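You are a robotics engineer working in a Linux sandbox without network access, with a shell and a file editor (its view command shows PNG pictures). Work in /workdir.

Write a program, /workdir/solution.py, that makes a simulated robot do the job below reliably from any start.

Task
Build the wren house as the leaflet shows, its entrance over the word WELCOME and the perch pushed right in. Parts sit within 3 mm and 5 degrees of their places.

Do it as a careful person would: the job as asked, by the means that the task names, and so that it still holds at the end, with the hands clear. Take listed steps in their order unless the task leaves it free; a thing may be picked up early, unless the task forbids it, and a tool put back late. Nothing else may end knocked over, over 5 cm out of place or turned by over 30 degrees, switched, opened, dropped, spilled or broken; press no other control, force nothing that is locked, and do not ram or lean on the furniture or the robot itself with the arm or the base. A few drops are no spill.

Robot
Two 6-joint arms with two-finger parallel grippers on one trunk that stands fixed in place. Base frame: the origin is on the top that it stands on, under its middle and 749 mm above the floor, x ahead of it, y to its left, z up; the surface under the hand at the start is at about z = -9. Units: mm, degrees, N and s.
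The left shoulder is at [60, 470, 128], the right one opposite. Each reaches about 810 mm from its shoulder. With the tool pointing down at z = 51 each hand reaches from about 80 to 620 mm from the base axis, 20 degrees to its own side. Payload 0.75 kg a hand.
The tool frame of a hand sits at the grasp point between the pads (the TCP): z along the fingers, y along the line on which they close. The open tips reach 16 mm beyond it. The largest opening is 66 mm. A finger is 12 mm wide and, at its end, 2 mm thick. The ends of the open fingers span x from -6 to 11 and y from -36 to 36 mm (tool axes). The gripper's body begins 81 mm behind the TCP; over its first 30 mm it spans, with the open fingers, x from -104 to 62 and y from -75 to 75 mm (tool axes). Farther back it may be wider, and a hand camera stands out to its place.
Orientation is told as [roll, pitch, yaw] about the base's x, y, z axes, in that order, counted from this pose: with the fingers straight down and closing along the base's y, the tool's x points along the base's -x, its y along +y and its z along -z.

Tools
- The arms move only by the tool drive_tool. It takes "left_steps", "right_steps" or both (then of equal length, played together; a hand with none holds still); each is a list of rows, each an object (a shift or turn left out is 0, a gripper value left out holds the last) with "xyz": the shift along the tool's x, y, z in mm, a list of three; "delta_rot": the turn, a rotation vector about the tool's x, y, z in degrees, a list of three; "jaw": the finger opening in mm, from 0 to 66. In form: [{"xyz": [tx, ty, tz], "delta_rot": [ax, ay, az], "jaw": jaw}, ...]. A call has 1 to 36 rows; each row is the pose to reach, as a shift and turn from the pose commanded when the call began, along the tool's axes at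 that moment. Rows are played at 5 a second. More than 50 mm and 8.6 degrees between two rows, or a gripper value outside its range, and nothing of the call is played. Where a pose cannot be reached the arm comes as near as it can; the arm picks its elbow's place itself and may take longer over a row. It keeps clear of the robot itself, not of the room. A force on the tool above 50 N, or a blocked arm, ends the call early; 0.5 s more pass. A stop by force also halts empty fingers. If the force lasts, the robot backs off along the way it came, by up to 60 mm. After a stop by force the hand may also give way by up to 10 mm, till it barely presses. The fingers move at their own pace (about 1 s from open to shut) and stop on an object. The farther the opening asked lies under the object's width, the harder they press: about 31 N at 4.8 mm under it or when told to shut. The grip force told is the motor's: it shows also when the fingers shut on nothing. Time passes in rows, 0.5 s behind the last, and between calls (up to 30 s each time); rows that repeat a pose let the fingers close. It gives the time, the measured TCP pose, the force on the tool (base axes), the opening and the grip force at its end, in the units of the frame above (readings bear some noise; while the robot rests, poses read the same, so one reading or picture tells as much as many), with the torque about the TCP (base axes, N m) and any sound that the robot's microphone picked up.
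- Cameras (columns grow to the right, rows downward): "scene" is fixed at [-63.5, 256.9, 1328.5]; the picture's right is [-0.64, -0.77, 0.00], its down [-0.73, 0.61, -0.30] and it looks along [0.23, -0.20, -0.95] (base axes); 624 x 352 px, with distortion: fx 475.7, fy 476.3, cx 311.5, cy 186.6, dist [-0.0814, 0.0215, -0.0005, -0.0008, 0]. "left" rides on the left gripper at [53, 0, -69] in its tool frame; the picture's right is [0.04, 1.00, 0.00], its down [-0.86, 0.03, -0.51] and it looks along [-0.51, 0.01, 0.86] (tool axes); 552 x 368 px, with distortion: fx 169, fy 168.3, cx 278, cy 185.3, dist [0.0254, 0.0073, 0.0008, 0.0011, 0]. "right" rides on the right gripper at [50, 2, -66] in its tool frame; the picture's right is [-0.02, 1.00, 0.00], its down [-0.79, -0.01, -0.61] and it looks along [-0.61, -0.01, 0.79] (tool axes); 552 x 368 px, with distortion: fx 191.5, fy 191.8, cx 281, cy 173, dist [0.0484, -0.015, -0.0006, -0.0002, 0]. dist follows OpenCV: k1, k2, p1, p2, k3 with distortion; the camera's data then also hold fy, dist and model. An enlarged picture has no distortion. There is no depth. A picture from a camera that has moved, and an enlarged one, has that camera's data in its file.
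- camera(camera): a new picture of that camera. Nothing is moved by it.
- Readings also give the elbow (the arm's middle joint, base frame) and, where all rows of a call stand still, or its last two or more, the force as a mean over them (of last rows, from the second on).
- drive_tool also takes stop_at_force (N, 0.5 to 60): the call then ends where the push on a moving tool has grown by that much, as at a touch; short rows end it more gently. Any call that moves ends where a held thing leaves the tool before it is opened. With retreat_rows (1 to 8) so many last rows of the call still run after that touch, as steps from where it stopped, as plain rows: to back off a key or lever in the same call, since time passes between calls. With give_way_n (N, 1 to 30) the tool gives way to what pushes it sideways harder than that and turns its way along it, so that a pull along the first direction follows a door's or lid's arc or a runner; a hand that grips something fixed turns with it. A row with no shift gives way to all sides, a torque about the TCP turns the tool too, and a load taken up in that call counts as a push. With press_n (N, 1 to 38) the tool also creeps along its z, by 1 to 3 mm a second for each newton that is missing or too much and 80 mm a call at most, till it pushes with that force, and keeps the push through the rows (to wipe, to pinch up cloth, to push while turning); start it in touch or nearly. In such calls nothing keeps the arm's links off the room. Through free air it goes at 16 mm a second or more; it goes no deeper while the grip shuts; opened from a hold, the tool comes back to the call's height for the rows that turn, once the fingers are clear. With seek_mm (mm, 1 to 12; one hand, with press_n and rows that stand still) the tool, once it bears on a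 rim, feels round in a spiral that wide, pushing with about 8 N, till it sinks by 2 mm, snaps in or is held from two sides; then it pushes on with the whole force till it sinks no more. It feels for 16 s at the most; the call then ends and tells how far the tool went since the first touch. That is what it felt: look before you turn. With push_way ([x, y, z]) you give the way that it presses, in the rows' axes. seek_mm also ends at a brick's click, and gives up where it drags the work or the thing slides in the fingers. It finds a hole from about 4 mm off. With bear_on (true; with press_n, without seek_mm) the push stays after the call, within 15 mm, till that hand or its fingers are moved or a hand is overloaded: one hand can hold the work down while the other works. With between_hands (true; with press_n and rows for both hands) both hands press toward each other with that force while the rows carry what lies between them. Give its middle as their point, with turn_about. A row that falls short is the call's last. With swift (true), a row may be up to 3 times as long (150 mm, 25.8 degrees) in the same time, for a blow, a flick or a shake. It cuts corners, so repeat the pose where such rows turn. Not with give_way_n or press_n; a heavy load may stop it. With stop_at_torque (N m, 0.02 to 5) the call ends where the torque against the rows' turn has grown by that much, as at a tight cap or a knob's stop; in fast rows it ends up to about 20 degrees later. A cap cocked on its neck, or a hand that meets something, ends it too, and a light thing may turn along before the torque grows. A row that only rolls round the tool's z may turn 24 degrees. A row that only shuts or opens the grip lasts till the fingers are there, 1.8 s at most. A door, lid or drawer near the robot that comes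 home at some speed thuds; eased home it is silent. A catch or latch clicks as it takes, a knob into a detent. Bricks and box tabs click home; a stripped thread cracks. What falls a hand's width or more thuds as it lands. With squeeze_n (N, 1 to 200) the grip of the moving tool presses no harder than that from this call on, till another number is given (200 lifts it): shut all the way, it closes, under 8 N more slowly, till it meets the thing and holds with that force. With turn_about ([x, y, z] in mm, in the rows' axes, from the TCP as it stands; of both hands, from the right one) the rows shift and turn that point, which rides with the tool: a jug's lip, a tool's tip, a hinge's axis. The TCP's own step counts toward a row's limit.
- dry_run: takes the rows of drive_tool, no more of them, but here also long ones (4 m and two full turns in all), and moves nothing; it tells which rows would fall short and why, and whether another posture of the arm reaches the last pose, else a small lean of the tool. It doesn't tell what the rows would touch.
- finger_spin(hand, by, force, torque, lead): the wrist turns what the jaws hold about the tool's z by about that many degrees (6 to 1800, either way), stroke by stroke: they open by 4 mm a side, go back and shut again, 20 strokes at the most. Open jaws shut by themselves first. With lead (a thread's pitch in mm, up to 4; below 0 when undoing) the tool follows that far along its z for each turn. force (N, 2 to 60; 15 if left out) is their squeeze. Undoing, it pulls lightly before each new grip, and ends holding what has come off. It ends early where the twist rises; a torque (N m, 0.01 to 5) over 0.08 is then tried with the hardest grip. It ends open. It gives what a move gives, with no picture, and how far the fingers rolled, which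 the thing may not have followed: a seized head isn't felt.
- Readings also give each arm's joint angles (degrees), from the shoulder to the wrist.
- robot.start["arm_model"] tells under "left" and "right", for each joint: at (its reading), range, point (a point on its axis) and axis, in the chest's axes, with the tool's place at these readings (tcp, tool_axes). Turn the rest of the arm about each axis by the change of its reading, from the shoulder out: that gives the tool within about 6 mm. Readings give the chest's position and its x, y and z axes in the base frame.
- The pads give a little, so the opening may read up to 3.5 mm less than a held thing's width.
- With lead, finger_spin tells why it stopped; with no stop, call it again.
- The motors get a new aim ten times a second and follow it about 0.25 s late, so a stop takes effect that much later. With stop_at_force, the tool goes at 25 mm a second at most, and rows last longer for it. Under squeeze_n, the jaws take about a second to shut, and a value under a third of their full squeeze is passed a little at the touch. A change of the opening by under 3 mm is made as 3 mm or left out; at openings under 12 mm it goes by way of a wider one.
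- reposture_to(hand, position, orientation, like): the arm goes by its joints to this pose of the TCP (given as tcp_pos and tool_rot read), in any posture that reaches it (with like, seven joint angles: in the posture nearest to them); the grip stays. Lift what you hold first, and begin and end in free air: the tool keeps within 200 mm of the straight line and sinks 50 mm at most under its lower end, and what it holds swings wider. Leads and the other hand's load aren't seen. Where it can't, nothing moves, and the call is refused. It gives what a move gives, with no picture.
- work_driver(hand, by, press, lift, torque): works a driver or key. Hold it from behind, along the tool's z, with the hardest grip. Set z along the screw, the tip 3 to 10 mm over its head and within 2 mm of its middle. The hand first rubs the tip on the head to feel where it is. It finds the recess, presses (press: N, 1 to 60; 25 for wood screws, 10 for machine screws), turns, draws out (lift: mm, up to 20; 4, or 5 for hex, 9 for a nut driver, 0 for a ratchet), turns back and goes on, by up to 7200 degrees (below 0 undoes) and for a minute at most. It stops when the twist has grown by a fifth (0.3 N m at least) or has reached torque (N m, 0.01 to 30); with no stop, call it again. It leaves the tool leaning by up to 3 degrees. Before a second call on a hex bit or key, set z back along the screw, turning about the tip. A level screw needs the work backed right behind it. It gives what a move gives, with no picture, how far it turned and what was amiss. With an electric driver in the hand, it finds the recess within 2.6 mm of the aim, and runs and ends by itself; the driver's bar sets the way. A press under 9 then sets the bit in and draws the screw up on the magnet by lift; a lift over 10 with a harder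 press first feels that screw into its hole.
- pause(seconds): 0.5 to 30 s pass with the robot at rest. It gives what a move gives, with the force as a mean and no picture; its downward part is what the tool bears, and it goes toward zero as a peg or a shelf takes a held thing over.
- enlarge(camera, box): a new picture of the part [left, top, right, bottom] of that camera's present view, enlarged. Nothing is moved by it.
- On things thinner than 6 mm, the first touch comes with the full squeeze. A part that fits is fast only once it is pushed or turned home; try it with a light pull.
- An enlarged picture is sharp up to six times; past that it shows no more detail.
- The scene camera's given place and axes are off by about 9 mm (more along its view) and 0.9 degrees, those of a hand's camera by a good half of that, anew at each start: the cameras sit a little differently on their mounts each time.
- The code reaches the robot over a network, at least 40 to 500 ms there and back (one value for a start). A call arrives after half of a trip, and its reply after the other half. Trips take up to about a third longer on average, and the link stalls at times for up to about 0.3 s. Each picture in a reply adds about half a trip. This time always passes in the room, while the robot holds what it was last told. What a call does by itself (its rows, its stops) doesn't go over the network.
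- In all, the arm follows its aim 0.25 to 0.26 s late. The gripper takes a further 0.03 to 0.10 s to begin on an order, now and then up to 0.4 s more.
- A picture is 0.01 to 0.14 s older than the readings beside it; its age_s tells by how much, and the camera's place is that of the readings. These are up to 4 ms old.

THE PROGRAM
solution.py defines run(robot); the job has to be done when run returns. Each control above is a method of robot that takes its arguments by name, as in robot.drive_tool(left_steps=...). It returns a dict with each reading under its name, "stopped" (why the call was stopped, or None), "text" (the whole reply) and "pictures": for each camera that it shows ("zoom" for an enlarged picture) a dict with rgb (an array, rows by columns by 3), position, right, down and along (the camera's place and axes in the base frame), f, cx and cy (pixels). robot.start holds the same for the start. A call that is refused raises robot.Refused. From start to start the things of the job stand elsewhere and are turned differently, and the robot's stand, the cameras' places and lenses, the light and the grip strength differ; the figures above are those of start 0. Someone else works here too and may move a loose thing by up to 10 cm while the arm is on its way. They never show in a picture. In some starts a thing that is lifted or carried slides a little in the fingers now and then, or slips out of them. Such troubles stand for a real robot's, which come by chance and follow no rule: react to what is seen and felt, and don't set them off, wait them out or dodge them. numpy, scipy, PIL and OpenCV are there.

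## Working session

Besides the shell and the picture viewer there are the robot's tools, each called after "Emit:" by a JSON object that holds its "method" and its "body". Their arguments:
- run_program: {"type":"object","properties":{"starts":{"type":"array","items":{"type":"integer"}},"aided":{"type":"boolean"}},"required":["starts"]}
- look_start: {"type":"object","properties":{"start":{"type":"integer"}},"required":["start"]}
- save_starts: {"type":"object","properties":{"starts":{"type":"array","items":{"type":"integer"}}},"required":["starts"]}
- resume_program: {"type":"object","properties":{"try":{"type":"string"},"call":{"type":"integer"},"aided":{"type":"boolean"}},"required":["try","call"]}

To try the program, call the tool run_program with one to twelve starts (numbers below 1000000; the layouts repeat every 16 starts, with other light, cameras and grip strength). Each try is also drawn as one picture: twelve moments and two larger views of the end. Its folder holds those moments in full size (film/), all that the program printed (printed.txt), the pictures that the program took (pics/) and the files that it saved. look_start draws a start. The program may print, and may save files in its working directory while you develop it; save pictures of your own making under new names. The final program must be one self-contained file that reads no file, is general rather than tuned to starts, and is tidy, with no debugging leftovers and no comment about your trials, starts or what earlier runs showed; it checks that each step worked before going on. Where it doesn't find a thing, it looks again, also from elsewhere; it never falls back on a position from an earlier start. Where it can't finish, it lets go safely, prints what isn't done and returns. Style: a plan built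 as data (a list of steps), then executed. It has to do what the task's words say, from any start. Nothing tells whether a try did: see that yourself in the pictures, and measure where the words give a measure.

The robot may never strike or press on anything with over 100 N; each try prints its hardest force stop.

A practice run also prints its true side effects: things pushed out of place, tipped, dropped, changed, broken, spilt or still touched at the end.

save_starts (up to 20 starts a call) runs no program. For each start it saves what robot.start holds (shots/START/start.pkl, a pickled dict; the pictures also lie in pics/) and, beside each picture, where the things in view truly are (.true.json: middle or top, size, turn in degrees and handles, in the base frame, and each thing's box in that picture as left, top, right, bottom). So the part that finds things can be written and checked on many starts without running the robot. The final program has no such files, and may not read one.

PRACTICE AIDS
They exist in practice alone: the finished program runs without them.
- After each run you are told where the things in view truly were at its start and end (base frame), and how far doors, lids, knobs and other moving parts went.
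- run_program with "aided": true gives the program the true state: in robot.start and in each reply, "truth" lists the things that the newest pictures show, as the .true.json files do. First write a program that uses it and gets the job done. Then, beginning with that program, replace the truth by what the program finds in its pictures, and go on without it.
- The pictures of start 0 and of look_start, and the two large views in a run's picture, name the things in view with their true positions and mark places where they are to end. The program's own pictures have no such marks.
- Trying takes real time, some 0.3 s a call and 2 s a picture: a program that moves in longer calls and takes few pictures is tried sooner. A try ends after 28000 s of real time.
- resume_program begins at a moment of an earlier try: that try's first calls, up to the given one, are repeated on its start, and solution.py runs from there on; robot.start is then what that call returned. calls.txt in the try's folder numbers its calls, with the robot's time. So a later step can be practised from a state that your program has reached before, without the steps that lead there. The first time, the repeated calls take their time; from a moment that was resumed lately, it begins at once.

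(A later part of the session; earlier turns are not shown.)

```bash
cd /workdir && cat src/h_job.py
```

```text
# ---------------------------------------------------------------- the plan

@dataclass(eq=False)
class Seat:
    """Where a part goes, and how. Lengths are those of the kit at its nominal size."""
    kind: str
    place: np.ndarray                   # its pose when home, in the floor's frame
    hosts: tuple                        # the parts that take it, besides the floor
    lips: list                          # the points of it that go in first
    knobs: list                         # where to press to get each of these home
    way: tuple = ((16, 0), (8, 0))      # its stations on the way in: how far before home, and how far aside
    short: float = 0.                   # it is let go this far before home, where the fingers would be in the way
    tilt: float = 0.                    # and it is held turned by this much about its own y till then
    opening: float = 20.                # by how much the fingers open to leave it
    leeway: float = 0.55                # how exactly it has to be lined up
    sense: int = -1                     # which way along its own z it goes in
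    tight: bool = False                 # it takes a firm push, with the other hand behind the house


Step = namedtuple("Step", "title action seat")


def gable_seat(kind, end):
    return Seat(kind, shift(y=MIDDLE + end * HALF_SPAN) @ turn(z=90 + 90 * end), (), [(-30, 0, 0), (30, 0, 0)],
                [(0, 0, 112)] * 2, ((18, 0), (9.5, 0)))


def board_seat(side, height):
    """It comes down between the roof pegs, which centre it, and then goes against the grooves' higher, inner walls."""
    way = tuple((z - height, aside) for z, aside in ((100, 4), (88.7, 4), (88.7, -1.3), (82, -1.6)))
    return Seat("board", shift(54 * side, MIDDLE, height) @ turn(z=-90 * side), GABLES, [(-51, 0, 0), (51, 0, 0)],
                [(-20, 0, 40), (20, 0, 40)], way, 0 if height else 10)


def slat_seat(side, distance):
    upper = distance == UPPER_PEG
    return Seat("slat", shift(y=MIDDLE) @ on_slope(side, distance), GABLES, [(0, -HALF_SPAN, 0), (0, HALF_SPAN, 0)],
                [(0, -38, 9), (0, 38, 9)], short=8 * upper, tilt=-9 * side * upper, opening=5 if upper else 7)


BEAM_SEAT = Seat("beam", shift(0, MIDDLE, 107) @ turn(z=90), GABLES, [(-56.5, 0, 5), (56.5, 0, 5)],
                 [(-45, 0, 30), (45, 0, 30)], ((19, -0.2), (7, -0.2), (1, -0.2)), leeway=0.4)
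POT_SEAT = Seat("pot", shift(0, MIDDLE, 137), ("beam",), [(0, 0, 0)], [(0, 9, 36)])
PERCH_SEAT = Seat("perch", shift(0, MIDDLE - HALF_SPAN - 8, PERCH_HEIGHT) @ turn(x=-90), ("entrance gable",),
                  [(0, 0, TENON)], [(0, 0, -42)], ((19, 0), (11, 0)), leeway=0.5, sense=1, tight=True)

PLAN = [
    Step("find the parts", "survey", None),
    Step("lay the floor within reach of both hands", "lay_floor", None),
    Step("plain gable onto the back pegs", "fit", gable_seat("plain gable", 1)),
    Step("entrance gable onto the pegs over WELCOME", "fit", gable_seat("entrance gable", -1)),
    Step("first lower side board", "fit", board_seat(1, 0)),
    Step("second lower side board", "fit", board_seat(-1, 0)),
    Step("first upper side board", "fit", board_seat(-1, 40)),
    Step("second upper side board", "fit", board_seat(1, 40)),
    Step("ridge beam", "fit", BEAM_SEAT),
    Step("first lower roof slat", "fit", slat_seat(1, LOWER_PEG)),
    Step("second lower roof slat", "fit", slat_seat(-1, LOWER_PEG)),
    Step("first upper roof slat", "fit", slat_seat(-1, UPPER_PEG)),
    Step("second upper roof slat", "fit", slat_seat(1, UPPER_PEG)),
    Step("chimney pot", "fit", POT_SEAT),
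    Step("perch, pushed right in", "fit", PERCH_SEAT),
    Step("look the house over", "inspect", None),
]

# The turns about its middle that leave a part the same.
HALF_TURNS, ANY_TURN = [rot(), rot(z=180), rot(x=180), rot(y=180)], [rot(z=angle) for angle in range(0, 360, 30)]
TWINS = {"board": HALF_TURNS, "slat": HALF_TURNS, "beam": HALF_TURNS[:2], "pot": ANY_TURN, "perch": ANY_TURN}

# How a part is held: spots for the fingertips with their prices, the axes across and into it, its thickness
# there, and the tool's leans (best first).
Hold = namedtuple("Hold", "spots across down thickness leans")
LEANS = (0, 10, -10, 20, -20, 30, -30, 40, -40)
HOLDS = {**dict.fromkeys(GABLES, Hold({(0, 0, 80): 0, (0, 0, 96): 4}, (0, 1, 0), (0, 0, -1), 16, LEANS)),
         "board": Hold({(x, 0, 27): abs(x) / 11 for x in (0, 9, -9, 18, -18)}, (0, 1, 0), (0, 0, -1), 10, LEANS),
         "beam": Hold({(0, 0, 15): 0}, (0, 1, 0), (0, 0, -1), 14, LEANS),
         "slat": Hold({(0, y, z): abs(y) / 15 + z + 1.5 for y in (0, 12, -12) for z in (-1.5, 0.3, 1.6, 2.8)}, (1, 0, 0), (0, 0, -1), 40, LEANS),
         "pot": Hold({(0, 0, 16): 0}, (0, 1, 0), (0, 0, -1), 23, (*LEANS, 55, -55, 70, -70, 85, -85)),
         "perch": Hold({(0, 1, -26): 0}, (1, 0, 0), (0, 1, 0), 12, (45, -45, 35, -35, 55, -55, 15, -15))}
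# One that has fallen on a face is taken by a peg or by its edges, and handed over.
PEG_HOLDS = [Hold({tuple(apply(T, (0, 4 * face, 7))): 0}, T[:3, 0], T[:3, :3] @ unit((0, face, -0.3)), 2 * PEG_RADIUS, LEANS[:3])
             for T in (on_slope(1, UPPER_PEG), on_slope(-1, UPPER_PEG)) for face in (1, -1)]
EDGE_HOLDS = {**dict.fromkeys(GABLES, PEG_HOLDS),
              "board": [Hold({(36, 3.3, 20): 0, (36, 1, 20): 2}, (0, 0, 1), (0, 1, 0), 40, LEANS)],
              "beam": [Hold({(x, 5, 15): 0 for x in (36, -36)}, (0, 0, 1), (0, 1, 0), 30, LEANS)]}
Grasp = namedtuple("Grasp", "cost pilot part grip thickness jaw twin seat_twin", defaults=[None] * 5)
LEVEL_LEANS = (27, -27, 35, -35, 45, -45)      # for a level push close over the work top


def raised(tool, by):
    """A tool pose shifted as nearly upward as the pads allow."""
    return moved(tool, by * unit(UP - tool[2, 1] * tool[:3, 1]))


def edgewise(kind, grip):
    return kind in EDGE_HOLDS and abs(grip[1, 1]) < 0.7


def tip_touches(leans):
    """Tool poses that touch the origin from behind with the leading corner of the fingertips."""
    return [turn(y=lean) @ pose(-FINGERTIP + (4.8 * np.sign(lean), 0, 0)) for lean in leans]


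# Views of the first survey for the left hand: the spot looked at, the slant of the view and the roll about it.
SURVEY = [((300, 250), (0.3, -0.1), 20), ((420, 260), (0, -0.35), 90), ((430, 260), (-0.25, 0), 165),
          ((290, 260), (-0.3, -0.2), 130), ((430, 260), (0.5, 0), -10), ((370, 260), (0, 0.35), -85),
          ((230, 60), (0.1, -0.3), -20), ((380, 0), (0.45, -0.3), 30), ((370, 0), (0, -0.45), 100)]
SURVEY_BOX = (138, 20, 414, 204)
HOUSE_HEIGHT = 215.     # with room to spare
SPARE = 16.             # by how much the fingers open to leave a part
HARDEST_PUSH = 30.
HOPELESS = 60.          # the price from which on a pose isn't tried


class Builder:
    """Carries out the steps of the plan."""

    def __init__(self, robot):
        self.world = World(robot)
        self.left, self.right = self.pilots = [Pilot(self.world, hand) for hand in self.world.hands]
        self.floor = self.free_ground = self.seat = self.backer = None
        self.origins, self.fitted, self.lost, self.shunned, self.reckoned, self.tours = {}, {}, [], [], [], 0

    def other(self, pilot):
        return self.right if pilot is self.left else self.left

    def setbacks(self):
        return Trouble, self.world.robot.Refused, np.linalg.LinAlgError

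    def sized(self, T):
        return pose(T[:3, 3] * self.world.scale(), T[:3, :3])

    def house(self):
        return [part.solid() for part in (self.floor, *self.fitted.values())]

    def twins(self, kind):
        middle = SHAPES[kind].middle * self.world.scale()
        return [pose(middle, R) @ pose(-middle) for R in TWINS.get(kind, [rot()])]

    # ---- finding things

    def park(self, pilot):
        pilot.travel(hand_pose((290, 500 * pilot.arm.sign, 230), (0, 0, -70 * pilot.arm.sign)))

    def park_both(self):
        for pilot in sorted(self.pilots, key=lambda pilot: len(pilot.load())):
            with suppress(*self.setbacks()):
                self.stand_down()
                self.park(pilot)

    def tour(self):
        """Pictures of the whole work top, each time from somewhat other places."""
        pictures, change = [], 35 * bool(self.tours) * rot(z=137.5 * self.tours)[0]
        self.tours += 1
        self.park(self.right)
        for pilot in self.pilots:
            mirror = np.array([1, pilot.arm.sign, 1])
            for spot, slant, roll in SURVEY:
                with suppress(Trouble):
                    pilot.travel(pilot.viewpoint(mirror * (change + (*spot, 20)), mirror * (*slant, -1), 300, roll * pilot.arm.sign))
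                    pictures += [pilot.picture(), pilot.picture(box=SURVEY_BOX)]
            self.park(pilot)
        return pictures

    def survey(self, _):
        world, pictures = self.world, self.tour()
        if not world.parts:
            calibrate(world.belief, pictures[::2])
            for hand in world.hands:
                hand.cast = colour_cast([picture for picture in pictures[::2] if picture.hand is hand])
        missing = take_stock(world, pictures)
        if missing:
            raise Trouble("not found: " + ", ".join(missing))
        tell_gables_apart(world, pictures)
        self.floor = next(part for part in world.parts if part.kind == "floor")
        world.table = self.floor.pose()[2, 3] - FLOOR_THICKNESS * world.scale()
        chart = Chart(pictures)
        world.fixtures += leaflet(chart, self.floor.pose()[:3, 3], world.table)
        self.free_ground = free_ground(chart, world.parts, world.table)
        self.origins = {part: part.pose() for part in world.parts}

    def look(self, pilots, points, doubts):
        """Takes a picture of some points with each pilot and follows the doubted parts in them."""
        plugged = [(part, seat, self.to_go(part, seat)) for seat, part in self.fitted.items() if seat.tight]
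        shown = self.world.track([pilot.picture(None if pilot is self.backer else points) for pilot in pilots], doubts)
        for part, seat, before in plugged:
            if self.to_go(part, seat) < -1:     # nothing goes deeper than home, so its edges were mistaken
                self.settle(part, seat, max(before, 0))
        return shown

    def check(self, pilots, part, doubt=1.):
        """Looks at a part, with all that it bears, and tells whether it shows."""
        points = np.vstack([member.solid().outward(member.shape.hull) for member in part.family()])
        return self.look(pilots, points, {part: doubt})[part] > (0.35 if part.shape.paint == YELLOW else 0.45)

    def make_sure(self, pilots, part, doubt, tolerance):
        """Sees that a part on the work top is still about where it is believed."""
        before = part.pose()
        if not self.check(pilots, part, doubt):
            self.lost.append(part)
        if self.lost or sum(apart(before, part.pose())) > tolerance:
            raise Trouble(f"the {part.kind} isn't where it was")

    def station(self, pilot, target, directions, distances, avoid=()):
        """Brings a camera to the first of these views that it can take with room to spare."""
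        obstacles = pilot.obstacles() + list(avoid)
        for direction, distance in product(directions, distances):
            poses = [pilot.viewpoint(target, direction, distance, roll) for roll in range(0, 360, 20)]
            for T in sorted(poses, key=lambda T: pilot.length(pilot.arm.q, pilot.hand.joints_for(T))):
                q = pilot.hand.joints_for(T)
                if pilot.arm.room(q) > 4 and pilot.clearance(q, obstacles) >= pilot.MARGIN:
                    return pilot.travel(T)
        raise Trouble(f"the {pilot.arm.side} hand finds no place to look from")

    def look_round(self, pilot, spot, slants, distance):
        pictures = []
        for slant in slants:
            with suppress(Trouble):
                self.station(pilot, spot, [(*slant, -1)], (distance, distance + 50))
                pictures += [pilot.picture(), pilot.picture(box=SURVEY_BOX)]
        return pictures

    def refind(self, part):
        """Looks for a part that isn't where it was believed: first nearby, then everywhere."""
        spot = np.r_[part.solid().middle[:2], 20]
        self.stand_down()
        for pilot in self.pilots:
            pilot.rise(self.world.table + HOUSE_HEIGHT)
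        pilot = min(self.pilots, key=lambda pilot: (len(pilot.load()), -spot[1] * pilot.arm.sign))
        self.park(self.other(pilot))
        pictures = self.look_round(pilot, spot, [(0.35, 0), (0, 0.35), (-0.35, 0), (0, -0.35)], 290)
        for everywhere in (False, True):
            pictures += self.tour() if everywhere else []
            if pictures and (find_house if part.family()[1:] else find_again)(self.world, pictures, part):
                if part.kind in GABLES:
                    tell_gables_apart(self.world, pictures)
                return
        raise Trouble(f"the {part.kind} is lost")

    # ---- taking things

    def grips(self, holds):
        """Tool poses on a part, each with its price and the part's thickness there."""
        for hold in holds:
            for (spot, price), lean, flip in product(hold.spots.items(), hold.leans, (1, -1)):
                across = flip * np.array(hold.across)
                tips = self.sized(pose(spot, np.c_[np.cross(across, hold.down), across, hold.down])) @ turn(y=lean)
                yield 0.1 * abs(abs(lean) - hold.leans[0]) + price, tips @ pose(-FINGERTIP), hold.thickness * self.world.scale()

    def awkwardness(self, pilot, tools, jaw, obstacles):
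        """A price for joints near their limits and for tight places, at these tool poses."""
        joints = [pilot.hand.joints_for(T) for T in tools]
        room = min(map(pilot.arm.room, joints))
        if room < 0:
            return np.inf
        solids = [pilot.hand.solids(q, jaw) for q in joints]
        fingers = min(least_gap(s[:2], obstacles, 8.) for s in solids)
        body = min(least_gap(s[2:], obstacles, 16.) for s in solids)
        body = min([body] + [s[2].lowest() - self.world.table - RACK_HEIGHT for s in solids])
        elbow = min(q[2] for q in joints)
        strain = 0.25 * max(16 - room, 0) + 0.07 * max(60 - elbow, 0) + 0.15 * max(45 - elbow, 0)
        return strain + 3 * max(2.5 - fingers, 0) + 0.3 * (8 - fingers) + 0.15 * (16 - body + max(8 - body, 0) ** 2)

    def grasps(self, pilot, parts, seat, direct):
        """Ways for a hand to take one of the parts (if direct, also into the seat), with their prices."""
        def at_seat(grip):
            if not direct:
                return 8 if edgewise(seat.kind, grip) else 60 * (1 + (RESTS[seat.kind][0] @ grip[:3, 2])[2]) ** 2
            tools = [self.goal(seat, back) @ grip for back in (seat.short + 1, seat.way[0][0] / 2 + seat.short, seat.way[0][0] + 21)]
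            camera_up, _, rise = tools[0][2, :3]
            stance = 10 + 10 * rise + seat.tight * (25 * (grip[2, 2] < 0.5) - 1.5 * camera_up)
            return self.awkwardness(pilot, tools, thickness + 5, house) + stance if rise < 0 else np.inf
< truncated lines 275-552 >
...False
        return True

    def pinch(self, pilot, part, seat):
        """Both hands press toward each other, harder whenever the part stands still, till it is home or the fingers slip."""
        def tip():
            return apply(arm.fk(arm.q), FINGERTIP)

        def hold():
            return apply(pilot.hand.pose(), FINGERTIP) - apply(part.pose(), knob)

        def across(vector):
            return np.linalg.norm(np.cross(vector, axis))

        arm, backer, axis = pilot.arm, self.backer.arm, seat.sense * self.goal(seat)[:3, 2]
        line, stand, knob = arm.fk(arm.q), backer.q, np.array(seat.knobs[0]) * self.world.scale()
        way = np.clip(np.linalg.solve(arm.jacobian(arm.q, tip()), np.r_[axis, 0, 0, 0]) / 0.03, -1, 1)
        force, most, first_hold, moving = 4., HARDEST_PUSH, hold(), True
        arm.trim = backer.trim = 0.
        for _ in range(40):
            before, stray, slip = self.to_go(part, seat), tip() - apply(line, FINGERTIP), hold() - first_hold
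            force += 2.5 * (not moving and across(stray) < 4)
            line = moved(line, axis * (axis @ stray))
            on_rim = before > TENON - 0.7 and force > 12 and (slip @ axis > 4 or np.linalg.norm(self.lips(part, seat)[:, :2]) > 1.7)
            if force > most or on_rim or slip @ axis > 14 or across(slip) > 7 or across(stray) > 12:
                break
            backer.lean(stand, -force * axis)
            arm.lean(arm.ik(line), force * axis, way)
            self.watch(part, seat, 1., 1., [pilot])
            if not pilot.load():
                off = apply(self.goal(seat, self.to_go(part, seat)), knob) - apply(part.pose(), knob)
                line = moved(line, tip() + off.clip(-5, 5) - apply(line, FINGERTIP))
            left = self.to_go(part, seat)
            if left < 0.7 or left < 3 and pilot.load():
                most = min(most, force + (2.5 if left < 0.7 else 7.5))
            moving = before - left >= 1
        for share in (0.35, 0.5, 1.):
            arm.relax(share)
            backer.relax(share)

    def draw_out(self, pilot, part, seat):
        lips = self.lips(part, seat)
        if abs(lips[:, :2]).max() < 25:
            way = max(seat.way[0][0] + 8 - lips[:, 2].min(), 0)
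            pilot.slide(moved(pilot.hand.pose(), -seat.sense * self.goal(seat)[:3, 2] * way))

    def next_offset(self, part, seat, tries):
        """Where to line up a part that has caught: a little elsewhere each time, and against the way it went astray."""
        lips = self.lips(part, seat)
        astray = {"board": lips[:, 2] @ (seat.lips - np.mean(seat.lips, 0)) / 200, "slat": lips.mean(0) * (0.4, 0.4, 0)}
        return 0.4 * seat.leeway * np.sqrt(tries) * rot(z=137.5 * tries)[1] - np.clip(astray.get(seat.kind, 0), -0.6, 0.6)

    def insert(self, pilot, part, seat):
        """Takes a held part into its seat."""
        first, aside = seat.way[0]
        self.post_watcher(pilot, seat, [self.goal(seat, back) @ inv(part.local()) for back in (0, first + 21)])
        self.make_sure([self.other(pilot)], self.floor, 1, 12)
        pilot.travel(self.goal(seat, first + 18, aside) @ inv(part.local()), 30)
        self.watch(part, seat, 1.)
        offset = np.zeros(3)
        for tries in range(8):
            pilot.slide(self.goal(seat, first + 6, aside) @ inv(part.local()), 6)
            self.watch(part, seat, 0.3, 1. + bool(tries))
            if seat.tight:
                self.back_up(self.other(pilot))
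                self.watch(part, seat, 0.1, 2.)
                if self.to_go(part, seat) < TENON + 2:      # the house has come along, so it does sit in its hole
                    return self.pinch(pilot, part, seat)
            if self.enter(pilot, part, seat, [(back, min(wide, 1) if tries % 2 else wide) for back, wide in seat.way], offset):
                break
            offset = self.next_offset(part, seat, tries)
            self.draw_out(pilot, part, seat)
        else:
            raise Trouble(f"the {part.kind} won't go in")
        for effort in range(3):
            if seat.tight or self.to_go(part, seat) < seat.short * 1.3 + 1.2 or self.slant(part, seat) > 10:
                break
            pilot.press(self.goal(seat, seat.short - 1 if seat.short else -1 - 2 * effort) @ inv(part.local()), self.goal(seat)[:3, :3], effort)
            self.watch(part, seat, 0.5, 2.)

    def settle(self, part, seat, back):
        """Believes a part in its seat, about so far before home."""
        part.put(self.floor, inv(self.floor.pose()) @ self.goal(seat, back), SEATED + back * np.array([0, 0, 1.3, 0.4, 0.4, 0]),
                 self.sized(seat.place))

    def let_go(self, pilot, part, seat):
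        pilot.arm.relax()
        pilot.arm.grip(pilot.arm.width + seat.opening)
        self.settle(part, seat, max(self.to_go(part, seat), 0) / (1 if seat.tight else 3))
        self.fitted[seat] = part
        pilot.slide(moved(pilot.hand.pose(), -seat.sense * self.goal(seat)[:3, 2] * 40))
        self.appraise(pilot, part, seat)

    def appraise(self, pilot, part, seat):
        """Looks from two sides at a part that a hand has just left."""
        if self.backer:
            self.watch(part, seat, 0.3, 3.)
            self.post_watcher(pilot, seat, [])
        self.watch(part, seat, 0.3, 3.)

    def tamp(self, part, seat, effort):
        """Presses with shut fingers on the end of a part that isn't home."""
        knob = self.sized(pose(seat.knobs[self.lips(part, seat)[:, 2].argmax()], rot(x=90 - 90 * seat.sense)))
        pilots = [pilot for pilot in self.pilots if pilot is not self.backer]
        pilot, tool = self.poke(pilots, self.goal(seat) @ knob, tip_touches(LEVEL_LEANS[1::2] if seat.tight else LEANS[:5]), 0, [part])
        back = -seat.sense * self.goal(seat)[:3, 2]
        start = moved(tool, back * (self.to_go(part, seat) + 30))
        if seat.tight:
            self.back_up(self.other(pilot))
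        else:
            self.post_watcher(pilot, seat, [tool, start])
        pilot.travel(start)
        pilot.arm.grip(0)
        pilot.slide(moved(tool, back * (self.to_go(part, seat) + 2 + 8 * seat.tight)), 6)
        if seat.tight:
            touch = inv(self.goal(seat) @ knob) @ tool
            for gap in (5, 3):
                self.watch(part, seat, 0.3, 2.)
                T = pose(apply(part.pose(), knob[:3, 3]), (self.goal(seat) @ knob)[:3, :3]) @ touch
                pilot.approach(moved(T, back * gap), FINGERTIP, back, 0.8)
            pilot.advance(moved(T, -back * 2), FINGERTIP, -back)
            self.pinch(pilot, part, seat)
        else:
            pilot.press(moved(tool, -back * (1 + 2 * effort)), self.goal(seat)[:3, :3], effort)
        pilot.slide(start)
        pilot.arm.grip(10 if seat.tight else 40)
        self.settle(part, seat, max(self.to_go(part, seat), 0) / 2)
        self.appraise(pilot, part, seat)

    def drive_home(self, seat):
        """Sees to it that a part that has been let go sits right down; one that won't counts as loose again."""
        part = self.fitted[seat]
        for effort in range(3):
            if self.to_go(part, seat) < (1 if seat.tight else 1.3) or abs(self.lips(part, seat)[:, :2]).max() > 4:
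                break
            self.tamp(part, seat, effort)
        if self.to_go(part, seat) > 2 or abs(self.lips(part, seat)[:, :2]).max() > 4:
            raise Trouble(f"the {part.kind} won't go home")

    def hold_out(self, pilot, part):
        """Holds a part upright in the air, where the other hand can take it from above."""
        def cost(site):
            tool, taker = site @ inv(part.local()), self.other(pilot)
            giving = self.awkwardness(pilot, [tool, tool @ shift(z=-50)], pilot.arm.width, obstacles) + 10 * max(tool[2, 2], 0)
            if giving > HOPELESS or least_gap([Solid(part.shape, site, self.world.scale())], obstacles, 30.) < 30:
                return np.inf
            around = obstacles + pilot.hand.solids(pilot.hand.joints_for(tool), pilot.arm.width)[2:]
            taking = min(self.awkwardness(taker, [raised(site @ grip, up) for up in (0, 70)], 40, around) for grip in grips)
            return giving + taking + pilot.length(pilot.arm.q, pilot.hand.joints_for(tool)) / 200

        obstacles, grips = pilot.obstacles(other_arm=False), [grip for _, grip, _ in self.grips([HOLDS[part.kind]])][:2]
        places = product((220, 300, 380), range(-120, 121, 60), (70, 130, 190), range(0, 360, 30), self.twins(part.kind)[::2])
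        site = min((shift(x, y, z) @ turn(z=angle) @ twin for x, y, z, angle, twin in places), key=cost)
        if cost(site) > HOPELESS:
            raise Trouble(f"the {part.kind} can't be handed over")
        self.stand_down()
        self.park(self.other(pilot))
        pilot.travel(site @ inv(part.local()), 20)
        self.check([pilot], part)

    def fetch(self, seat):
        """The hand that holds the part for a seat, and the part. One that lies awkwardly is first brought somewhere better."""
        def better(site):
            probe.kind = seat.kind
            probe.put(None, site, RESTING)
            return self.choose(seat, True, [probe]).cost < min(grasp.cost - 10, 20)

        for pilot in self.pilots:
            if pilot.load():
                return pilot, pilot.load()[0]
        self.seat, probe = None, self.world.probe
        if not self.fitted:
            self.lay_floor(None)
        grasp, parts = self.choose(seat), None
        for _ in range(2):
            interim = self.choose(seat, False, parts) if grasp.cost > 22 else grasp
            if interim.cost >= grasp.cost - 16:
                break
            pilot, part = self.pick(interim)
            if edgewise(part.kind, interim.grip):
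                self.hold_out(pilot, part)
            else:
                self.set_down(pilot, part, better)
            grasp, parts = self.choose(seat, True, [part]), [part]
            if not part.bearer:
                break
        self.seat = seat
        return self.pick(grasp)

    def fit(self, seat):
        if seat not in self.fitted:
            pilot, part = self.fetch(seat)
            self.insert(pilot, part, seat)
            self.let_go(pilot, part, seat)
        self.drive_home(seat)
        self.seat = None

    def look_over(self, doubts, slant):
        """Looks at the house with both hands, from across its corners."""
        self.stand_down()
        for pilot in self.pilots:
            directions = [(slant * k, -pilot.arm.sign, z) for z in (-0.6, -1.2) for k in (1, 0.7, 0.4, 0)] @ self.floor.pose()[:3, :3].T
            self.station(pilot, apply(self.floor.pose(), (0, MIDDLE, 70)), directions, (270, 320))
            if pilot.arm.width < 60:
                pilot.arm.grip(66)
        return self.look(self.pilots, apply(self.floor.pose(), box(-85, 85, -100, 100, -10, 165)), doubts)

    def inspect(self, _):
        for step in PLAN:
            if step.seat and step.seat not in self.fitted:
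                self.fit(step.seat)
        views = [self.look_over({self.floor: 3}, slant) for slant in (0.7, -0.7)]
        for seat, part in self.fitted.items():
            if part.kind != "board" and max(shown[part] for shown in views) < 0.5:
                self.seat = None if part.kind in GABLES else seat
                raise Trouble(f"the {part.kind} doesn't show in its place")
            if self.to_go(part, seat) > 2 and part.kind not in WALLS:
                self.drive_home(seat)
            middle = pose(part.shape.middle)
            mm, degrees = apart(part.pose() @ middle, self.floor.pose() @ self.sized(seat.place) @ middle)
            if mm > 3 or degrees > 5:
                raise Trouble(f"the {part.kind} sits {mm:.1f} mm and {degrees:.1f} degrees off")

    # ---- when something has gone wrong

    def reckon(self, part, seat):
        """Finds out what has become of a part that was let go, or fell, near its seat."""
        self.settle(part, seat, 4)
        shows = self.look_over({self.floor: 3, part: 1}, -0.7 * np.sign(seat.place[0, 3] + 0.1))[part] > 0.55
        stuck = seat in self.reckoned and self.to_go(part, seat) > 2 and not seat.tight
        self.reckoned.append(seat)
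        if not shows or stuck or abs(self.lips(part, seat)[:, :2]).max() > 2.5:
            del self.fitted[seat]
            part.put(None, part.pose(), GRIPPED, pose(part.solid().middle))
            if not shows:
                self.lost.append(part)
                raise Trouble(f"the {part.kind} fell")

    def give_up_hold(self, pilot, part, seat):
        """Opens a hand whose part has slipped out, or has gone far enough into its seat to stay there."""
        if seat and abs(self.lips(part, seat)[:, :2]).max() < 25:
            self.settle(part, seat, 4)
            self.fitted[seat] = part
        else:
            part.put(None, moved(part.pose(), UP * (self.world.table - part.solid().lowest())), RESTING)
            self.lost.append(part)
        pilot.release(seat.opening if seat else SPARE, 40)

    def recover(self, afresh):
        """Finds again what has left the fingers or its place. A held part is put down if the step is to begin afresh."""
        seat = self.seat
        for pilot in self.pilots:
            for part in pilot.load():
                afresh = afresh or edgewise(part.kind, part.local())
                pilot.arm.grip(0)
                if pilot.arm.width < 2.5 or seat and seat.tight and np.linalg.norm(self.lips(part, seat)) < TENON - 1.5:
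                    self.give_up_hold(pilot, part, seat)
                elif seat:
                    self.draw_out(pilot, part, seat)
        while self.lost:
            if self.lost[-1].bearer is None:
                self.refind(self.lost[-1])
            self.lost.pop()
        if seat in self.fitted:
            self.reckon(self.fitted[seat], seat)
        if afresh or not seat:
            self.empty_hands()
        self.park_both()

    def empty_hands(self):
        for pilot in self.pilots:
            for part in pilot.load():
                self.set_down(pilot, part)

    def carry_out(self, step):
        """Does a step, trying again after trouble; tells what stood in the way if it can't be done."""
        for tries in range(10):
            try:
                if tries:
                    self.recover(afresh=tries % 2 == 0)
                return getattr(self, step.action)(step.seat)
            except self.setbacks() as trouble:
                obstacle = str(trouble)
        return obstacle

    def withdraw(self):
        with suppress(*self.setbacks()):
            self.empty_hands()
        self.park_both()


def run(robot):
    builder = Builder(robot)
    for done, step in enumerate(PLAN):
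        obstacle = builder.carry_out(step)
        if obstacle:
            print(f"Stopped: {obstacle}. Not done: " + "; ".join(step.title for step in PLAN[done:]))
            break
    builder.withdraw()
```

```bash
cd /workdir && sed -n 272,555p src/h_job.py
```

```text
            camera_up, _, rise = tools[0][2, :3]
            stance = 10 + 10 * rise + seat.tight * (25 * (grip[2, 2] < 0.5) - 1.5 * camera_up)
            return self.awkwardness(pilot, tools, thickness + 5, house) + stance if rise < 0 else np.inf

        def at_rest(part, tool, jaw):
            ground = min(part.solid().lowest(), self.world.table + TRAY_HEIGHT)
            scrape = ground + 0.5 - Solid(FINGERS[1], tool).lowest()
            failed = sum(sum(apart(tool, T)) < 12 for T in self.shunned)
            return self.awkwardness(pilot, [raised(tool, up) for up in (0, 25, 60)], jaw, around[part]) + 5 * max(scrape, 0) + 6 * failed

        house, twins, best = pilot.obstacles(parts, other_arm=False), self.twins(seat.kind), np.inf
        around = {part: pilot.obstacles([part], other_arm=bool(part.bearer)) for part in parts}
        holds = [HOLDS[seat.kind]] + ([] if direct else EDGE_HOLDS.get(seat.kind, []))
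        for cost, grip, thickness in sorted(self.grips(holds), key=lambda g: g[0]):
            if cost > best:
                return
            fitting, seat_twin = min(((at_seat(twin @ grip), twin) for twin in twins), key=lambda f: f[0])
            for part, twin, spare in product(parts, twins, (20, 12, 7)):
                tool = part.pose() @ twin @ grip
                if abs(tool[2, 1]) < (0.27 if part.kind in ROUND else 0.7) and tool[2, 2] < -0.5 and cost + fitting + 20 / spare < best:
                    total = cost + fitting + 20 / spare + at_rest(part, tool, thickness + spare)
                    best = min(best, total)
                    yield Grasp(total, pilot, part, twin @ grip, thickness, thickness + spare, twin, seat_twin)

    def choose(self, seat, direct=True, parts=None):
        """The best grasp on one of the parts. If none are given, any loose one of the kind will do, but one at the house goes first."""
        parts = parts or [part for part in self.world.parts if part.kind == seat.kind and part.bearer is None]
        parts = [part for part in parts if least_gap([part.solid()], self.house(), 10.) < 10] or parts
        grasps = [grasp for pilot in self.pilots if pilot.hand is not parts[0].bearer for grasp in self.grasps(pilot, parts, seat, direct)]
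        return min(grasps, key=lambda grasp: grasp.cost, default=Grasp(np.inf, None, parts[0]))

    def pick(self, grasp):
        """Takes a part, lifts it and sees how it sits in the fingers."""
        pilot, part = grasp.pilot, grasp.part
        if grasp.cost >= HOPELESS:
            self.lost.append(part)
            raise Trouble(f"no hand can get at the {part.kind} as it lies")
        self.take(grasp)
        part.put(pilot.hand, part.local() @ grasp.twin @ inv(grasp.seat_twin), GRIPPED, pose(FINGERTIP))
        pilot.slide(raised(pilot.hand.pose(), 45))
        self.check([pilot], part, 0.5)
        return pilot, part

    def take(self, grasp):
        """Shuts a hand on a part, having seen at each stage that it is still there. If the other hand has it, that one lets go."""
        _, pilot, part, grip, thickness, jaw, *_ = grasp
        other = self.other(pilot)
        if not other.load() and least_gap(pilot.hand.solids(pilot.joints(raised(part.pose() @ grip, 40)), jaw), other.solids(), 50.) < 50:
            self.stand_down()
            self.park(other)
        self.shunned.append(part.pose() @ grip)
        over = max(27, APEX * self.world.scale() - apply(grip, FINGERTIP)[2]) if part.kind in GABLES else 27
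        pilot.travel(raised(part.pose() @ grip, over + 28))
        pilot.arm.grip(max(jaw, 40))
        self.make_sure([pilot], part, 4, 15)
        pilot.arm.grip(jaw)
        pilot.slide(raised(part.pose() @ grip, over))
        self.make_sure([pilot], part, 1, 10)
        tool = part.pose() @ grip
        back = unit(delta(tool, raised(tool, 1))[:3])
        pilot.approach(raised(tool, over), FINGERTIP, back, 0.3 + (jaw - thickness) / 25)
        pilot.advance(tool, FINGERTIP, -back, 4)
        self.make_sure([pilot], part, 1, 4)
        pilot.arm.relax()
        pilot.arm.grip(0)
        if not -4 < pilot.arm.width - thickness < 2.5:
            self.lost.append(part)
            pilot.arm.grip(jaw)
            pilot.slide(raised(pilot.hand.pose(), 60))
            raise Trouble(f"the fingers missed the {part.kind}")
        self.shunned.pop()
        giver, held = part.bearer, inv(pilot.hand.pose()) @ part.pose()
        error = delta(pose(FINGERTIP), held @ grip @ pose(FINGERTIP)) * (1, 0, 1, 0, 1, 0)
        part.put(pilot.hand, nudge(pose(FINGERTIP), error) @ pose(-FINGERTIP) @ inv(grip), GRIPPED, pose(FINGERTIP))
        if giver:
            other.release(9, 50)
        for neighbour in self.world.parts:
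            if neighbour.bearer is None:
                neighbour.loosen(2 * NUDGED)

    # ---- setting things down

    def elbow_room(self, part, T):
        """How far a part that lay at T would be from the racks and whatever else was on the work top at first."""
        cells = ((apply(T, part.shape.skin * self.world.scale()) - PLAN_CORNER)[:, :2] / Chart.STEP).astype(int)
        return self.free_ground[tuple(np.clip(cells, 0, np.array(self.free_ground.shape) - 1).T)].min()

    def lower(self, pilot, part, site):
        """Carries a part to a pose on the work top and lets go of it there."""
        pilot.travel(moved(site @ inv(part.local()), UP * 35), 20)
        self.check(self.pilots, part)
        pilot.slide(site @ inv(part.local()), 6)
        pilot.advance(moved(site @ inv(part.local()), -UP), FINGERTIP, -UP)
        pilot.arm.relax()
        pilot.arm.grip(pilot.arm.width + SPARE)
        part.put(None, site, RESTING)
        pilot.slide(raised(pilot.hand.pose(), 60))
        self.make_sure(self.pilots, part, 1, 40)

    def sites(self, part):
        """Poses to put a part down at, with their prices: where its like lay at first, and free spots of the work top."""
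        if part.kind not in WALLS:
            yield from ((0, T) for other, T in self.origins.items() if other.kind == part.kind)
        rests = RESTS[part.kind][1:] if edgewise(part.kind, part.local()) else RESTS[part.kind][:1]
        for x, y, angle, rest in product(range(130, 480, 30), range(-390, 391, 30), range(0, 360, 30), rests):
            solid = Solid(part.shape, pose((x, y, 0), rot(z=angle) @ rest), self.world.scale())
            site = moved(solid.T, UP * (self.world.table - solid.lowest()))
            if self.elbow_room(part, site) > 6:
                yield 2 + abs(x - 280) / 50, site

    def set_down(self, pilot, part, suits=lambda site: True):
        """Puts a held part on a free spot, if possible one that suits."""
        def price(option):
            base, site, tool = option
            gap = least_gap([Solid(part.shape, site, self.world.scale())], obstacles, 25.)
            if gap < 6:
                return np.inf
            return base + (25 - gap) / 5 + self.awkwardness(pilot, [tool, raised(tool, 50)], pilot.arm.width + SPARE, obstacles)

        obstacles, options, tried = pilot.obstacles(other_arm=False), [], []
        for (base, site), twin in product(self.sites(part), self.twins(part.kind)):
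            tool = site @ twin @ inv(part.local())
            if tool[2, 2] < -0.5 and abs(tool[2, 1]) < 0.27:
                options.append((base + pilot.length(pilot.arm.q, pilot.hand.joints_for(tool)) / 200, site @ twin, tool))
        for cost, site in sorted(((price(option), option[1]) for option in options), key=lambda priced: priced[0]):
            if cost < (12 if tried else HOPELESS) and all(sum(apart(site, other)) > 70 for other in tried):
                tried.append(site)
                if suits(site):
                    tried = [site]
                    break
        if not tried:
            raise Trouble(f"there is no room to put the {part.kind} down")
        self.stand_down()
        self.park(self.other(pilot))
        self.lower(pilot, part, tried[0])

    def floor_site(self):
        """A free place to build at: the left hand has to reach the entrance's pegs, and the right one to pass the trunk."""
        def cost(site):
            x, y, angle = site
            room = self.elbow_room(self.floor, shift(x, y) @ turn(z=angle))
            cramped = max(1.7 * angle - y - 42, 0) + max(232 - x + 0.4 * y - 1.8 * angle, 0)
            return 0.15 * abs(x - 255) + 0.1 * abs(y) + 0.2 * abs(angle) + cramped - 0.6 * min(room, 20) - 3 * min(room, 10)

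        x, y, angle = min(product(range(215, 340, 10), range(-90, 91, 5), range(-9, 10, 3)), key=cost)
        return shift(x, y, self.world.table + FLOOR_THICKNESS * self.world.scale()) @ turn(z=angle)

    def clear_site(self, site):
        """Takes loose parts off the place to build at."""
        def clear(T):
            return least_gap([Solid(part.shape, T, self.world.scale())], [lot], 2.) > 1

        lot = Solid(self.floor.shape, site, 1.25 * self.world.scale())
        for part in self.world.parts:
            if part is not self.floor and part.on_work_top() and not clear(part.pose()):
                seat = next(step.seat for step in PLAN if step.seat and step.seat.kind == part.kind)
                self.set_down(*self.pick(self.choose(seat, False, [part])), lambda T: apart(T, site)[0] > 190 and clear(T))

    def peg_grasps(self, site):
        for pilot, (x, y), flip in product(self.pilots, FLOOR_PEGS, (1, -1)):
            across = flip * unit((x, y, 0))
            grip = self.sized(pose((x, y, 1.5), np.c_[np.cross(across, -UP), across, -UP])) @ pose(-FINGERTIP)
            tools = [moved(T @ grip, UP * up) for T in (self.floor.pose(), site) for up in (0, 60)]
            cost = self.awkwardness(pilot, tools, 24, pilot.obstacles([self.floor], other_arm=False)) + 0.2 * np.hypot(x, y)
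            cost += pilot.length(pilot.hand.joints_for(tools[0]), pilot.hand.joints_for(tools[2])) / 200
            yield Grasp(cost, pilot, self.floor, grip, 2 * PEG_RADIUS, 24)

    def lay_floor(self, _):
        floor, site = self.floor, self.floor_site()
        for _ in range(3):
            if (np.array(apart(floor.pose(), site)) < (12, 6)).all() and floor.pose()[2, 2] > 0.9997:
                return
            self.clear_site(site)
            grasp = min(self.peg_grasps(site), key=lambda grasp: grasp.cost)
            pilot, watcher = grasp.pilot, self.other(grasp.pilot)
            self.station(watcher, site[:3, 3], [(0, -watcher.arm.sign, -0.8)], (330, 380))
            self.take(grasp)
            pilot.slide(moved(pilot.hand.pose(), UP * 40))
            self.check(self.pilots, floor)
            self.lower(pilot, floor, site)
        raise Trouble("the floor didn't come to lie where it should")

    # ---- fitting parts

    def goal(self, seat, back=0., aside=0.):
        """A part's pose so far before home; it follows the play of the parts that take it."""
        T = self.floor.pose() @ self.sized(seat.place @ shift(z=-seat.sense * back))
        hosts = [(part.pose(), self.floor.pose() @ self.sized(s.place)) for s, part in self.fitted.items() if s.kind in seat.hosts]
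        if hosts:
            lips = apply(T, np.array(seat.lips) * self.world.scale())
            nearest = [min(hosts, key=lambda host: np.linalg.norm(host[0][:3, 3] - lip)) for lip in lips]
            there = np.array([apply(seen @ inv(meant), lip) for (seen, meant), lip in zip(nearest, lips)])
            spin = np.degrees(np.cross(unit(lips[-1] - lips[0]), unit(there[-1] - there[0])))
            T = nudge(T, np.r_[(there - lips).mean(0), spin])
        return T @ shift(y=aside) @ turn(y=seat.tilt * (back > 5))

    def lips(self, part, seat):
        """Where the points that go in first are against home, in the seat's axes; z counts backward."""
        points = np.array(seat.lips) * self.world.scale()
        return (apply(inv(self.goal(seat)) @ part.pose(), points) - points) * (1, 1, -seat.sense)

    def to_go(self, part, seat):
        return self.lips(part, seat)[:, 2].max() / self.world.scale()

    def slant(self, part, seat):
        return np.ptp(self.lips(part, seat)[:, 2])

    def watch(self, part, seat, slip=0.3, shove=1., pilots=None):
        """Looks with both hands at a part and its seat."""
        mouth = apply(self.goal(seat, seat.way[1][0] + 4), np.array(seat.lips)[:, None] + box(-25, 25, -25, 25, -20, 20))
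        points = np.vstack([part.solid().outward(part.shape.hull), *mouth])
        shown = self.look(pilots or self.pilots, points, {self.floor: shove, part: slip})
        if shown[self.floor] < 0.45 and not self.backer:
            self.lost.append(self.floor)
            raise Trouble("the house doesn't show where it should")
        if shown[part] < 0.4:
            raise Trouble(f"the {part.kind} doesn't show where it should")

    def post_watcher(self, pilot, seat, tools):
        """Brings the other hand to where it sees the seat and is out of the way of the tool at these poses."""
        self.stand_down()
        watcher, side = self.other(pilot), np.sign(seat.place[0, 3] + 0.1)
        directions = [(-side * slant, -watcher.arm.sign, -0.5) for slant in (0.25, 0, -0.25)]
        if seat.tight:
            directions = [(x, y, z) for z in (-0.8, -1.3, -2) for y in (0.4, 0.2, 0) for x in (1, -1)] + directions
        self.station(watcher, apply(self.goal(seat, seat.way[1][0] + 4), np.mean(seat.lips, 0)), directions @ self.floor.pose()[:3, :3].T,
                     (230, 270, 320), [solid for T in tools for solid in pilot.hand.solids(pilot.joints(T), 40)])

    def poke(self, pilots, T, touches, jaw, but):
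        """The hand and tool pose that best touch T's origin in one of these ways, coming along its z."""
        def cost(option):
            pilot, tool = option
            tools = [moved(tool, -T[:3, 2] * back) for back in (0, 25)]
            return self.awkwardness(pilot, tools, jaw, obstacles) - 10 * tool[:3, 2] @ T[:3, 2] + 3 * tool[2, 2]

        obstacles = pilots[0].obstacles(but, other_arm=False)
        best = min(((pilot, T @ turn(z=roll) @ touch) for pilot in pilots for roll in range(0, 360, 30) for touch in touches), key=cost)
        if cost(best) > 20:
            raise Trouble("there is no room for the fingers")
        return best

    def back_up(self, backer):
        """Sets a hand's fingertips against the back of the house, opposite the perch."""
        wall = self.floor.pose() @ self.sized(shift(0, MIDDLE + HALF_SPAN + 8, PERCH_HEIGHT) @ turn(x=90))
        _, tool = self.poke([backer], wall @ shift(z=-3), tip_touches(LEVEL_LEANS), 50, [])
        self.stand_down()
        backer.travel(moved(tool, -wall[:3, 2] * 30))
        backer.arm.grip(50)
        backer.slide(tool, 4)
        self.backer = backer

    def stand_down(self):
        backer, self.backer = self.backer, None
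        if backer:
            backer.slide(moved(backer.hand.pose(), self.floor.pose()[:3, 1] * 35))

    def enter(self, pilot, part, seat, way, offset):
        """Lines a part up, with an offset, and takes it through the stations of a way; tells whether it went."""
        def tool(back, aside):
            return self.goal(seat, back, aside) @ pose(offset) @ inv(part.local())

        axes, lip = self.goal(seat)[:3, :3], apply(part.local(), np.mean(seat.lips, 0) * self.world.scale())
        for _ in range(4):
            before = pilot.arm.aim
            pilot.approach(tool(*way[0]), lip, -seat.sense * axes[:, 2], seat.leeway, axes[:, 1])
            if pilot.arm.aim is before:
                break
            self.watch(part, seat, 0.15)
        for (_, was), (back, aside) in zip(way, way[1:]):
            if aside != was:
                pilot.slide(tool(back, aside), 3)
            pilot.advance(tool(back + (aside != was), aside), lip, seat.sense * axes[:, 2], 2 if seat.tilt else 3)
            self.watch(part, seat, 0.5, 2.)
            lips = self.lips(part, seat)
            if seat.tight and abs(lips[:, :2]).max() < 1.5:
                self.pinch(pilot, part, seat)
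            elif self.to_go(part, seat) > back + 2.5 and self.slant(part, seat) < 2.5 and abs(lips[:, :2]).max() < 1.5:
                pilot.press(tool(max(self.to_go(part, seat) - 5, seat.short - 1), aside), axes, 1)
                self.watch(part, seat, 0.5, 2.)
            if self.to_go(part, seat) > back + 2.5 or self.slant(part, seat) > 3.5 or lips[:, 1].max() > aside + 3.5:
                return False
        return True

    def pinch(self, pilot, part, seat):
```

Emit:
{"method": "resume_program", "body": {"try": "045_start201", "call": 1010}}

```text
start 201: the program ran to its end; ended at 1796 s after 154 calls; force stops 11, the hardest at 69 N; side effects: wren slat2 is still touched; picture: runs/046_start201/film.png
truly, at the start (base frame, mm): wren house floor middle [371.0, 48.0, 8.0], turned 82.0 degrees; entrance gable middle [373.0, 283.0, 66.0], turned 85.0 degrees; plain gable middle [443.0, 277.0, 66.0], turned -95.0 degrees; side board middle [304.0, 358.0, 21.0], turned 85.0 degrees; side board middle [292.0, 221.0, 21.0], turned 85.0 degrees; side board middle [239.0, 364.0, 21.0], turned -95.0 degrees; side board middle [228.0, 226.0, 21.0], turned -95.0 degrees; roof slat middle [379.0, -141.0, 13.0], turned 88.0 degrees; roof slat middle [359.0, -214.0, 13.0], turned 86.0 degrees; roof slat middle [340.0, -299.0, 13.0], turned 84.0 degrees; roof slat middle [336.0, -371.0, 13.0], turned 90.0 degrees; ridge beam middle [164.0, -210.0, 22.0], turned -94.0 degrees; chimney pot middle [249.0, -131.0, 19.0], turned -43.0 degrees; perch middle [181.0, -338.0, 6.0], turned -104.0 degrees; wall rack middle [336.0, 286.0, 2.0], turned -95.0 degrees; roof rack middle [295.0, -252.0, -1.0], turned -95.0 degrees
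truly, at the end (base frame, mm): wren house floor middle [265.0, 31.0, 8.0], turned 2.0 degrees; entrance gable middle [267.0, -12.0, 77.0], turned 2.0 degrees; plain gable middle [263.0, 108.0, 77.0], turned -179.0 degrees; side board middle [323.0, 49.0, 32.0], turned 92.0 degrees; side board middle [206.0, 46.0, 32.0], turned -88.0 degrees; side board middle [323.0, 49.0, 75.0], turned -88.0 degrees; side board middle [207.0, 46.0, 75.0], turned 92.0 degrees; roof slat middle [296.0, 49.0, 133.0], turned -178.0 degrees; roof slat middle [332.0, 49.0, 107.0], turned 2.0 degrees; roof slat middle [295.0, 495.0, 225.0], turned 20.0 degrees; roof slat middle [233.0, 47.0, 133.0], turned -178.0 degrees; ridge beam middle [265.0, 48.0, 149.0], turned -88.0 degrees; chimney pot middle [265.0, 47.0, 178.0], turned 18.0 degrees; perch middle [267.0, -36.0, 53.0], turned -2.0 degrees; wall rack middle [335.0, 287.0, 2.0], turned -95.0 degrees; roof rack middle [294.0, -252.0, -1.0], turned -95.0 degrees
FAILED step 15 the left arm stopped (left hand): the force on the tool passed its limit at 64 N (the readings are from after the stop); the commanded pose is now the measured one
```

```bash
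cd /workdir && ls runs/046_start201 | head -20 && cut -c1-200 runs/046_start201/log.txt | head -120
```

```text
calls.txt
film
film.png
log.txt
pics
printed.txt
rec.pkl
s206.pkl
s207.pkl
s208.pkl
s209.pkl
s210.pkl
s211.pkl
s212.pkl
s213.pkl
s214.pkl
s215.pkl
s216.pkl
s217.pkl
s218.pkl
1010|0s STEP 15 look the house over real 0 cpu 2
1018|1515s see 206 floor=0.69 @[261.2 28.4 7.9 1.5]
1024|1531s see 207 floor=0.86 @[261.2 28.2 7.9 1.4]
1024|1531s TROUBLE the slat doesn't show in its place
1030|1546s see 208 Wfloor=0.84 slat=0.89 @[261.5 28.4 7.9 1.4] lips [-16. 0.6 13.2] [-0.9 -0.9 1.3] ang [-5.7 -0.4 -7.1] d[-8.4 -0.5 3. -5.7 -0.4 -7.2]
1030|1546s DID reckon 
1034|1558s grasp left 32.8 jaw 50 tip [0.  0.  0.3] z [-0.  -0.2 -1. ] q [-88.  26.  82.  36.  84. -12.]
1034|1558s grasp left 9.8 jaw 50 tip [ -0.  -12.9  -1.6] z [-0.  -0.2 -1. ] q [-88.  14. 101.  42.  59. 162.]
1038|1587s see 209 slat=0.96 @[186.1 42.6 101.5 -7.1]
1041|1591s see 210 slat=0.96 @[186.1 42.5 101.5 -7.1]
1047|1597s see 211 slat=0.93 @[186. 42.4 101.6 -7.2]
1049|1601s grip 42.2
1051|1604s see 212 slat=0.89 @[161.5 45.7 138.2 173.2]
1051|1604s grasp left 27.9 jaw 63 tip [ 0.  12.9  1.7] z [-0.  -0.2 -1. ] q [-88.  28.  79.  36.  85. 168.]
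1051|1604s grasp left 27.9 jaw 63 tip [  0.  -12.9   1.7] z [ 0.   0.2 -1. ] q [-89.  11. 105.  42.  58. -19.]
1059|1634s see 213 slat=0.91 @[129.9 239.9 22.7 -0.2]
1061|1639s STOPPED stopped (left hand): the force on the tool passed its limit at 59 N (the readings are from after the stop); the commanded pose is now the measured one
1061|1639s TROUBLE the left arm stopped (left hand): the force on the tool passed its limit at 59 N (the readings are from after the stop); the commanded pose is now the measured one
1062|1641s grip 42.2
1070|1650s see 214 slat=0.93 @[128.9 241.1 22.6 0. ]
1072|1656s STOPPED stopped (left hand): the force on the tool passed its limit at 55 N (the readings are from after the stop); the commanded pose is now the measured one
1072|1656s TROUBLE the left arm stopped (left hand): the force on the tool passed its limit at 55 N (the readings are from after the stop); the commanded pose is now the measured one
1073|1658s grip 42.2
1081|1667s see 215 slat=0.90 @[129.6 240.7 23.5 0. ]
1083|1672s STOPPED stopped (left hand): the force on the tool passed its limit at 57 N (the readings are from after the stop); the commanded pose is now the measured one
1083|1672s TROUBLE the left arm stopped (left hand): the force on the tool passed its limit at 57 N (the readings are from after the stop); the commanded pose is now the measured one
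1084|1674s grip 42.2
1092|1684s see 216 slat=0.91 @[129.6 240.8 22.5 0.1]
1094|1689s STOPPED stopped (left hand): the force on the tool passed its limit at 64 N (the readings are from after the stop); the commanded pose is now the measured one
1094|1689s TROUBLE the left arm stopped (left hand): the force on the tool passed its limit at 64 N (the readings are from after the stop); the commanded pose is now the measured one
1095|1691s grip 42.2
1103|1701s see 217 slat=0.89 @[129.6 240.4 23.1 -0.2]
1105|1706s STOPPED stopped (left hand): the force on the tool passed its limit at 60 N (the readings are from after the stop); the commanded pose is now the measured one
1105|1706s TROUBLE the left arm stopped (left hand): the force on the tool passed its limit at 60 N (the readings are from after the stop); the commanded pose is now the measured one
1106|1708s grip 42.2
1114|1717s see 218 slat=0.90 @[129.7 240.2 22.5 0. ]
1116|1722s STOPPED stopped (left hand): the force on the tool passed its limit at 55 N (the readings are from after the stop); the commanded pose is now the measured one
1116|1722s TROUBLE the left arm stopped (left hand): the force on the tool passed its limit at 55 N (the readings are from after the stop); the commanded pose is now the measured one
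1117|1724s grip 42.2
1125|1734s see 219 slat=0.91 @[129.4 240.7 22.9 0. ]
1127|1739s STOPPED stopped (left hand): the force on the tool passed its limit at 69 N (the readings are from after the stop); the commanded pose is now the measured one
1127|1739s TROUBLE the left arm stopped (left hand): the force on the tool passed its limit at 69 N (the readings are from after the stop); the commanded pose is now the measured one
1128|1740s grip 42.2
1136|1750s see 220 slat=0.90 @[129.6 240.6 22.7 0.2]
1138|1755s STOPPED stopped (left hand): the force on the tool passed its limit at 62 N (the readings are from after the stop); the commanded pose is now the measured one
1138|1755s TROUBLE the left arm stopped (left hand): the force on the tool passed its limit at 62 N (the readings are from after the stop); the commanded pose is now the measured one
1139|1757s grip 42.2
1147|1767s see 221 slat=0.90 @[129.8 240.7 22.2 -0.1]
1149|1772s STOPPED stopped (left hand): the force on the tool passed its limit at 64 N (the readings are from after the stop); the commanded pose is now the measured one
1149|1772s TROUBLE the left arm stopped (left hand): the force on the tool passed its limit at 64 N (the readings are from after the stop); the commanded pose is now the measured one
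1149|1772s FAILED the left arm stopped (left hand): the force on the tool passed its limit at 64 N (the readings are from after the stop); the commanded pose is now the measured one
1157|1782s see 222 slat=0.92 @[129.5 240.7 22.1 0.3]
1159|1786s STOPPED stopped (left hand): the force on the tool passed its limit at 62 N (the readings are from after the stop); the commanded pose is now the measured one
1159|1786s TROUBLE the left arm stopped (left hand): the force on the tool passed its limit at 62 N (the readings are from after the stop); the commanded pose is now the measured one
```

View /workdir/runs/046_start201/film.png

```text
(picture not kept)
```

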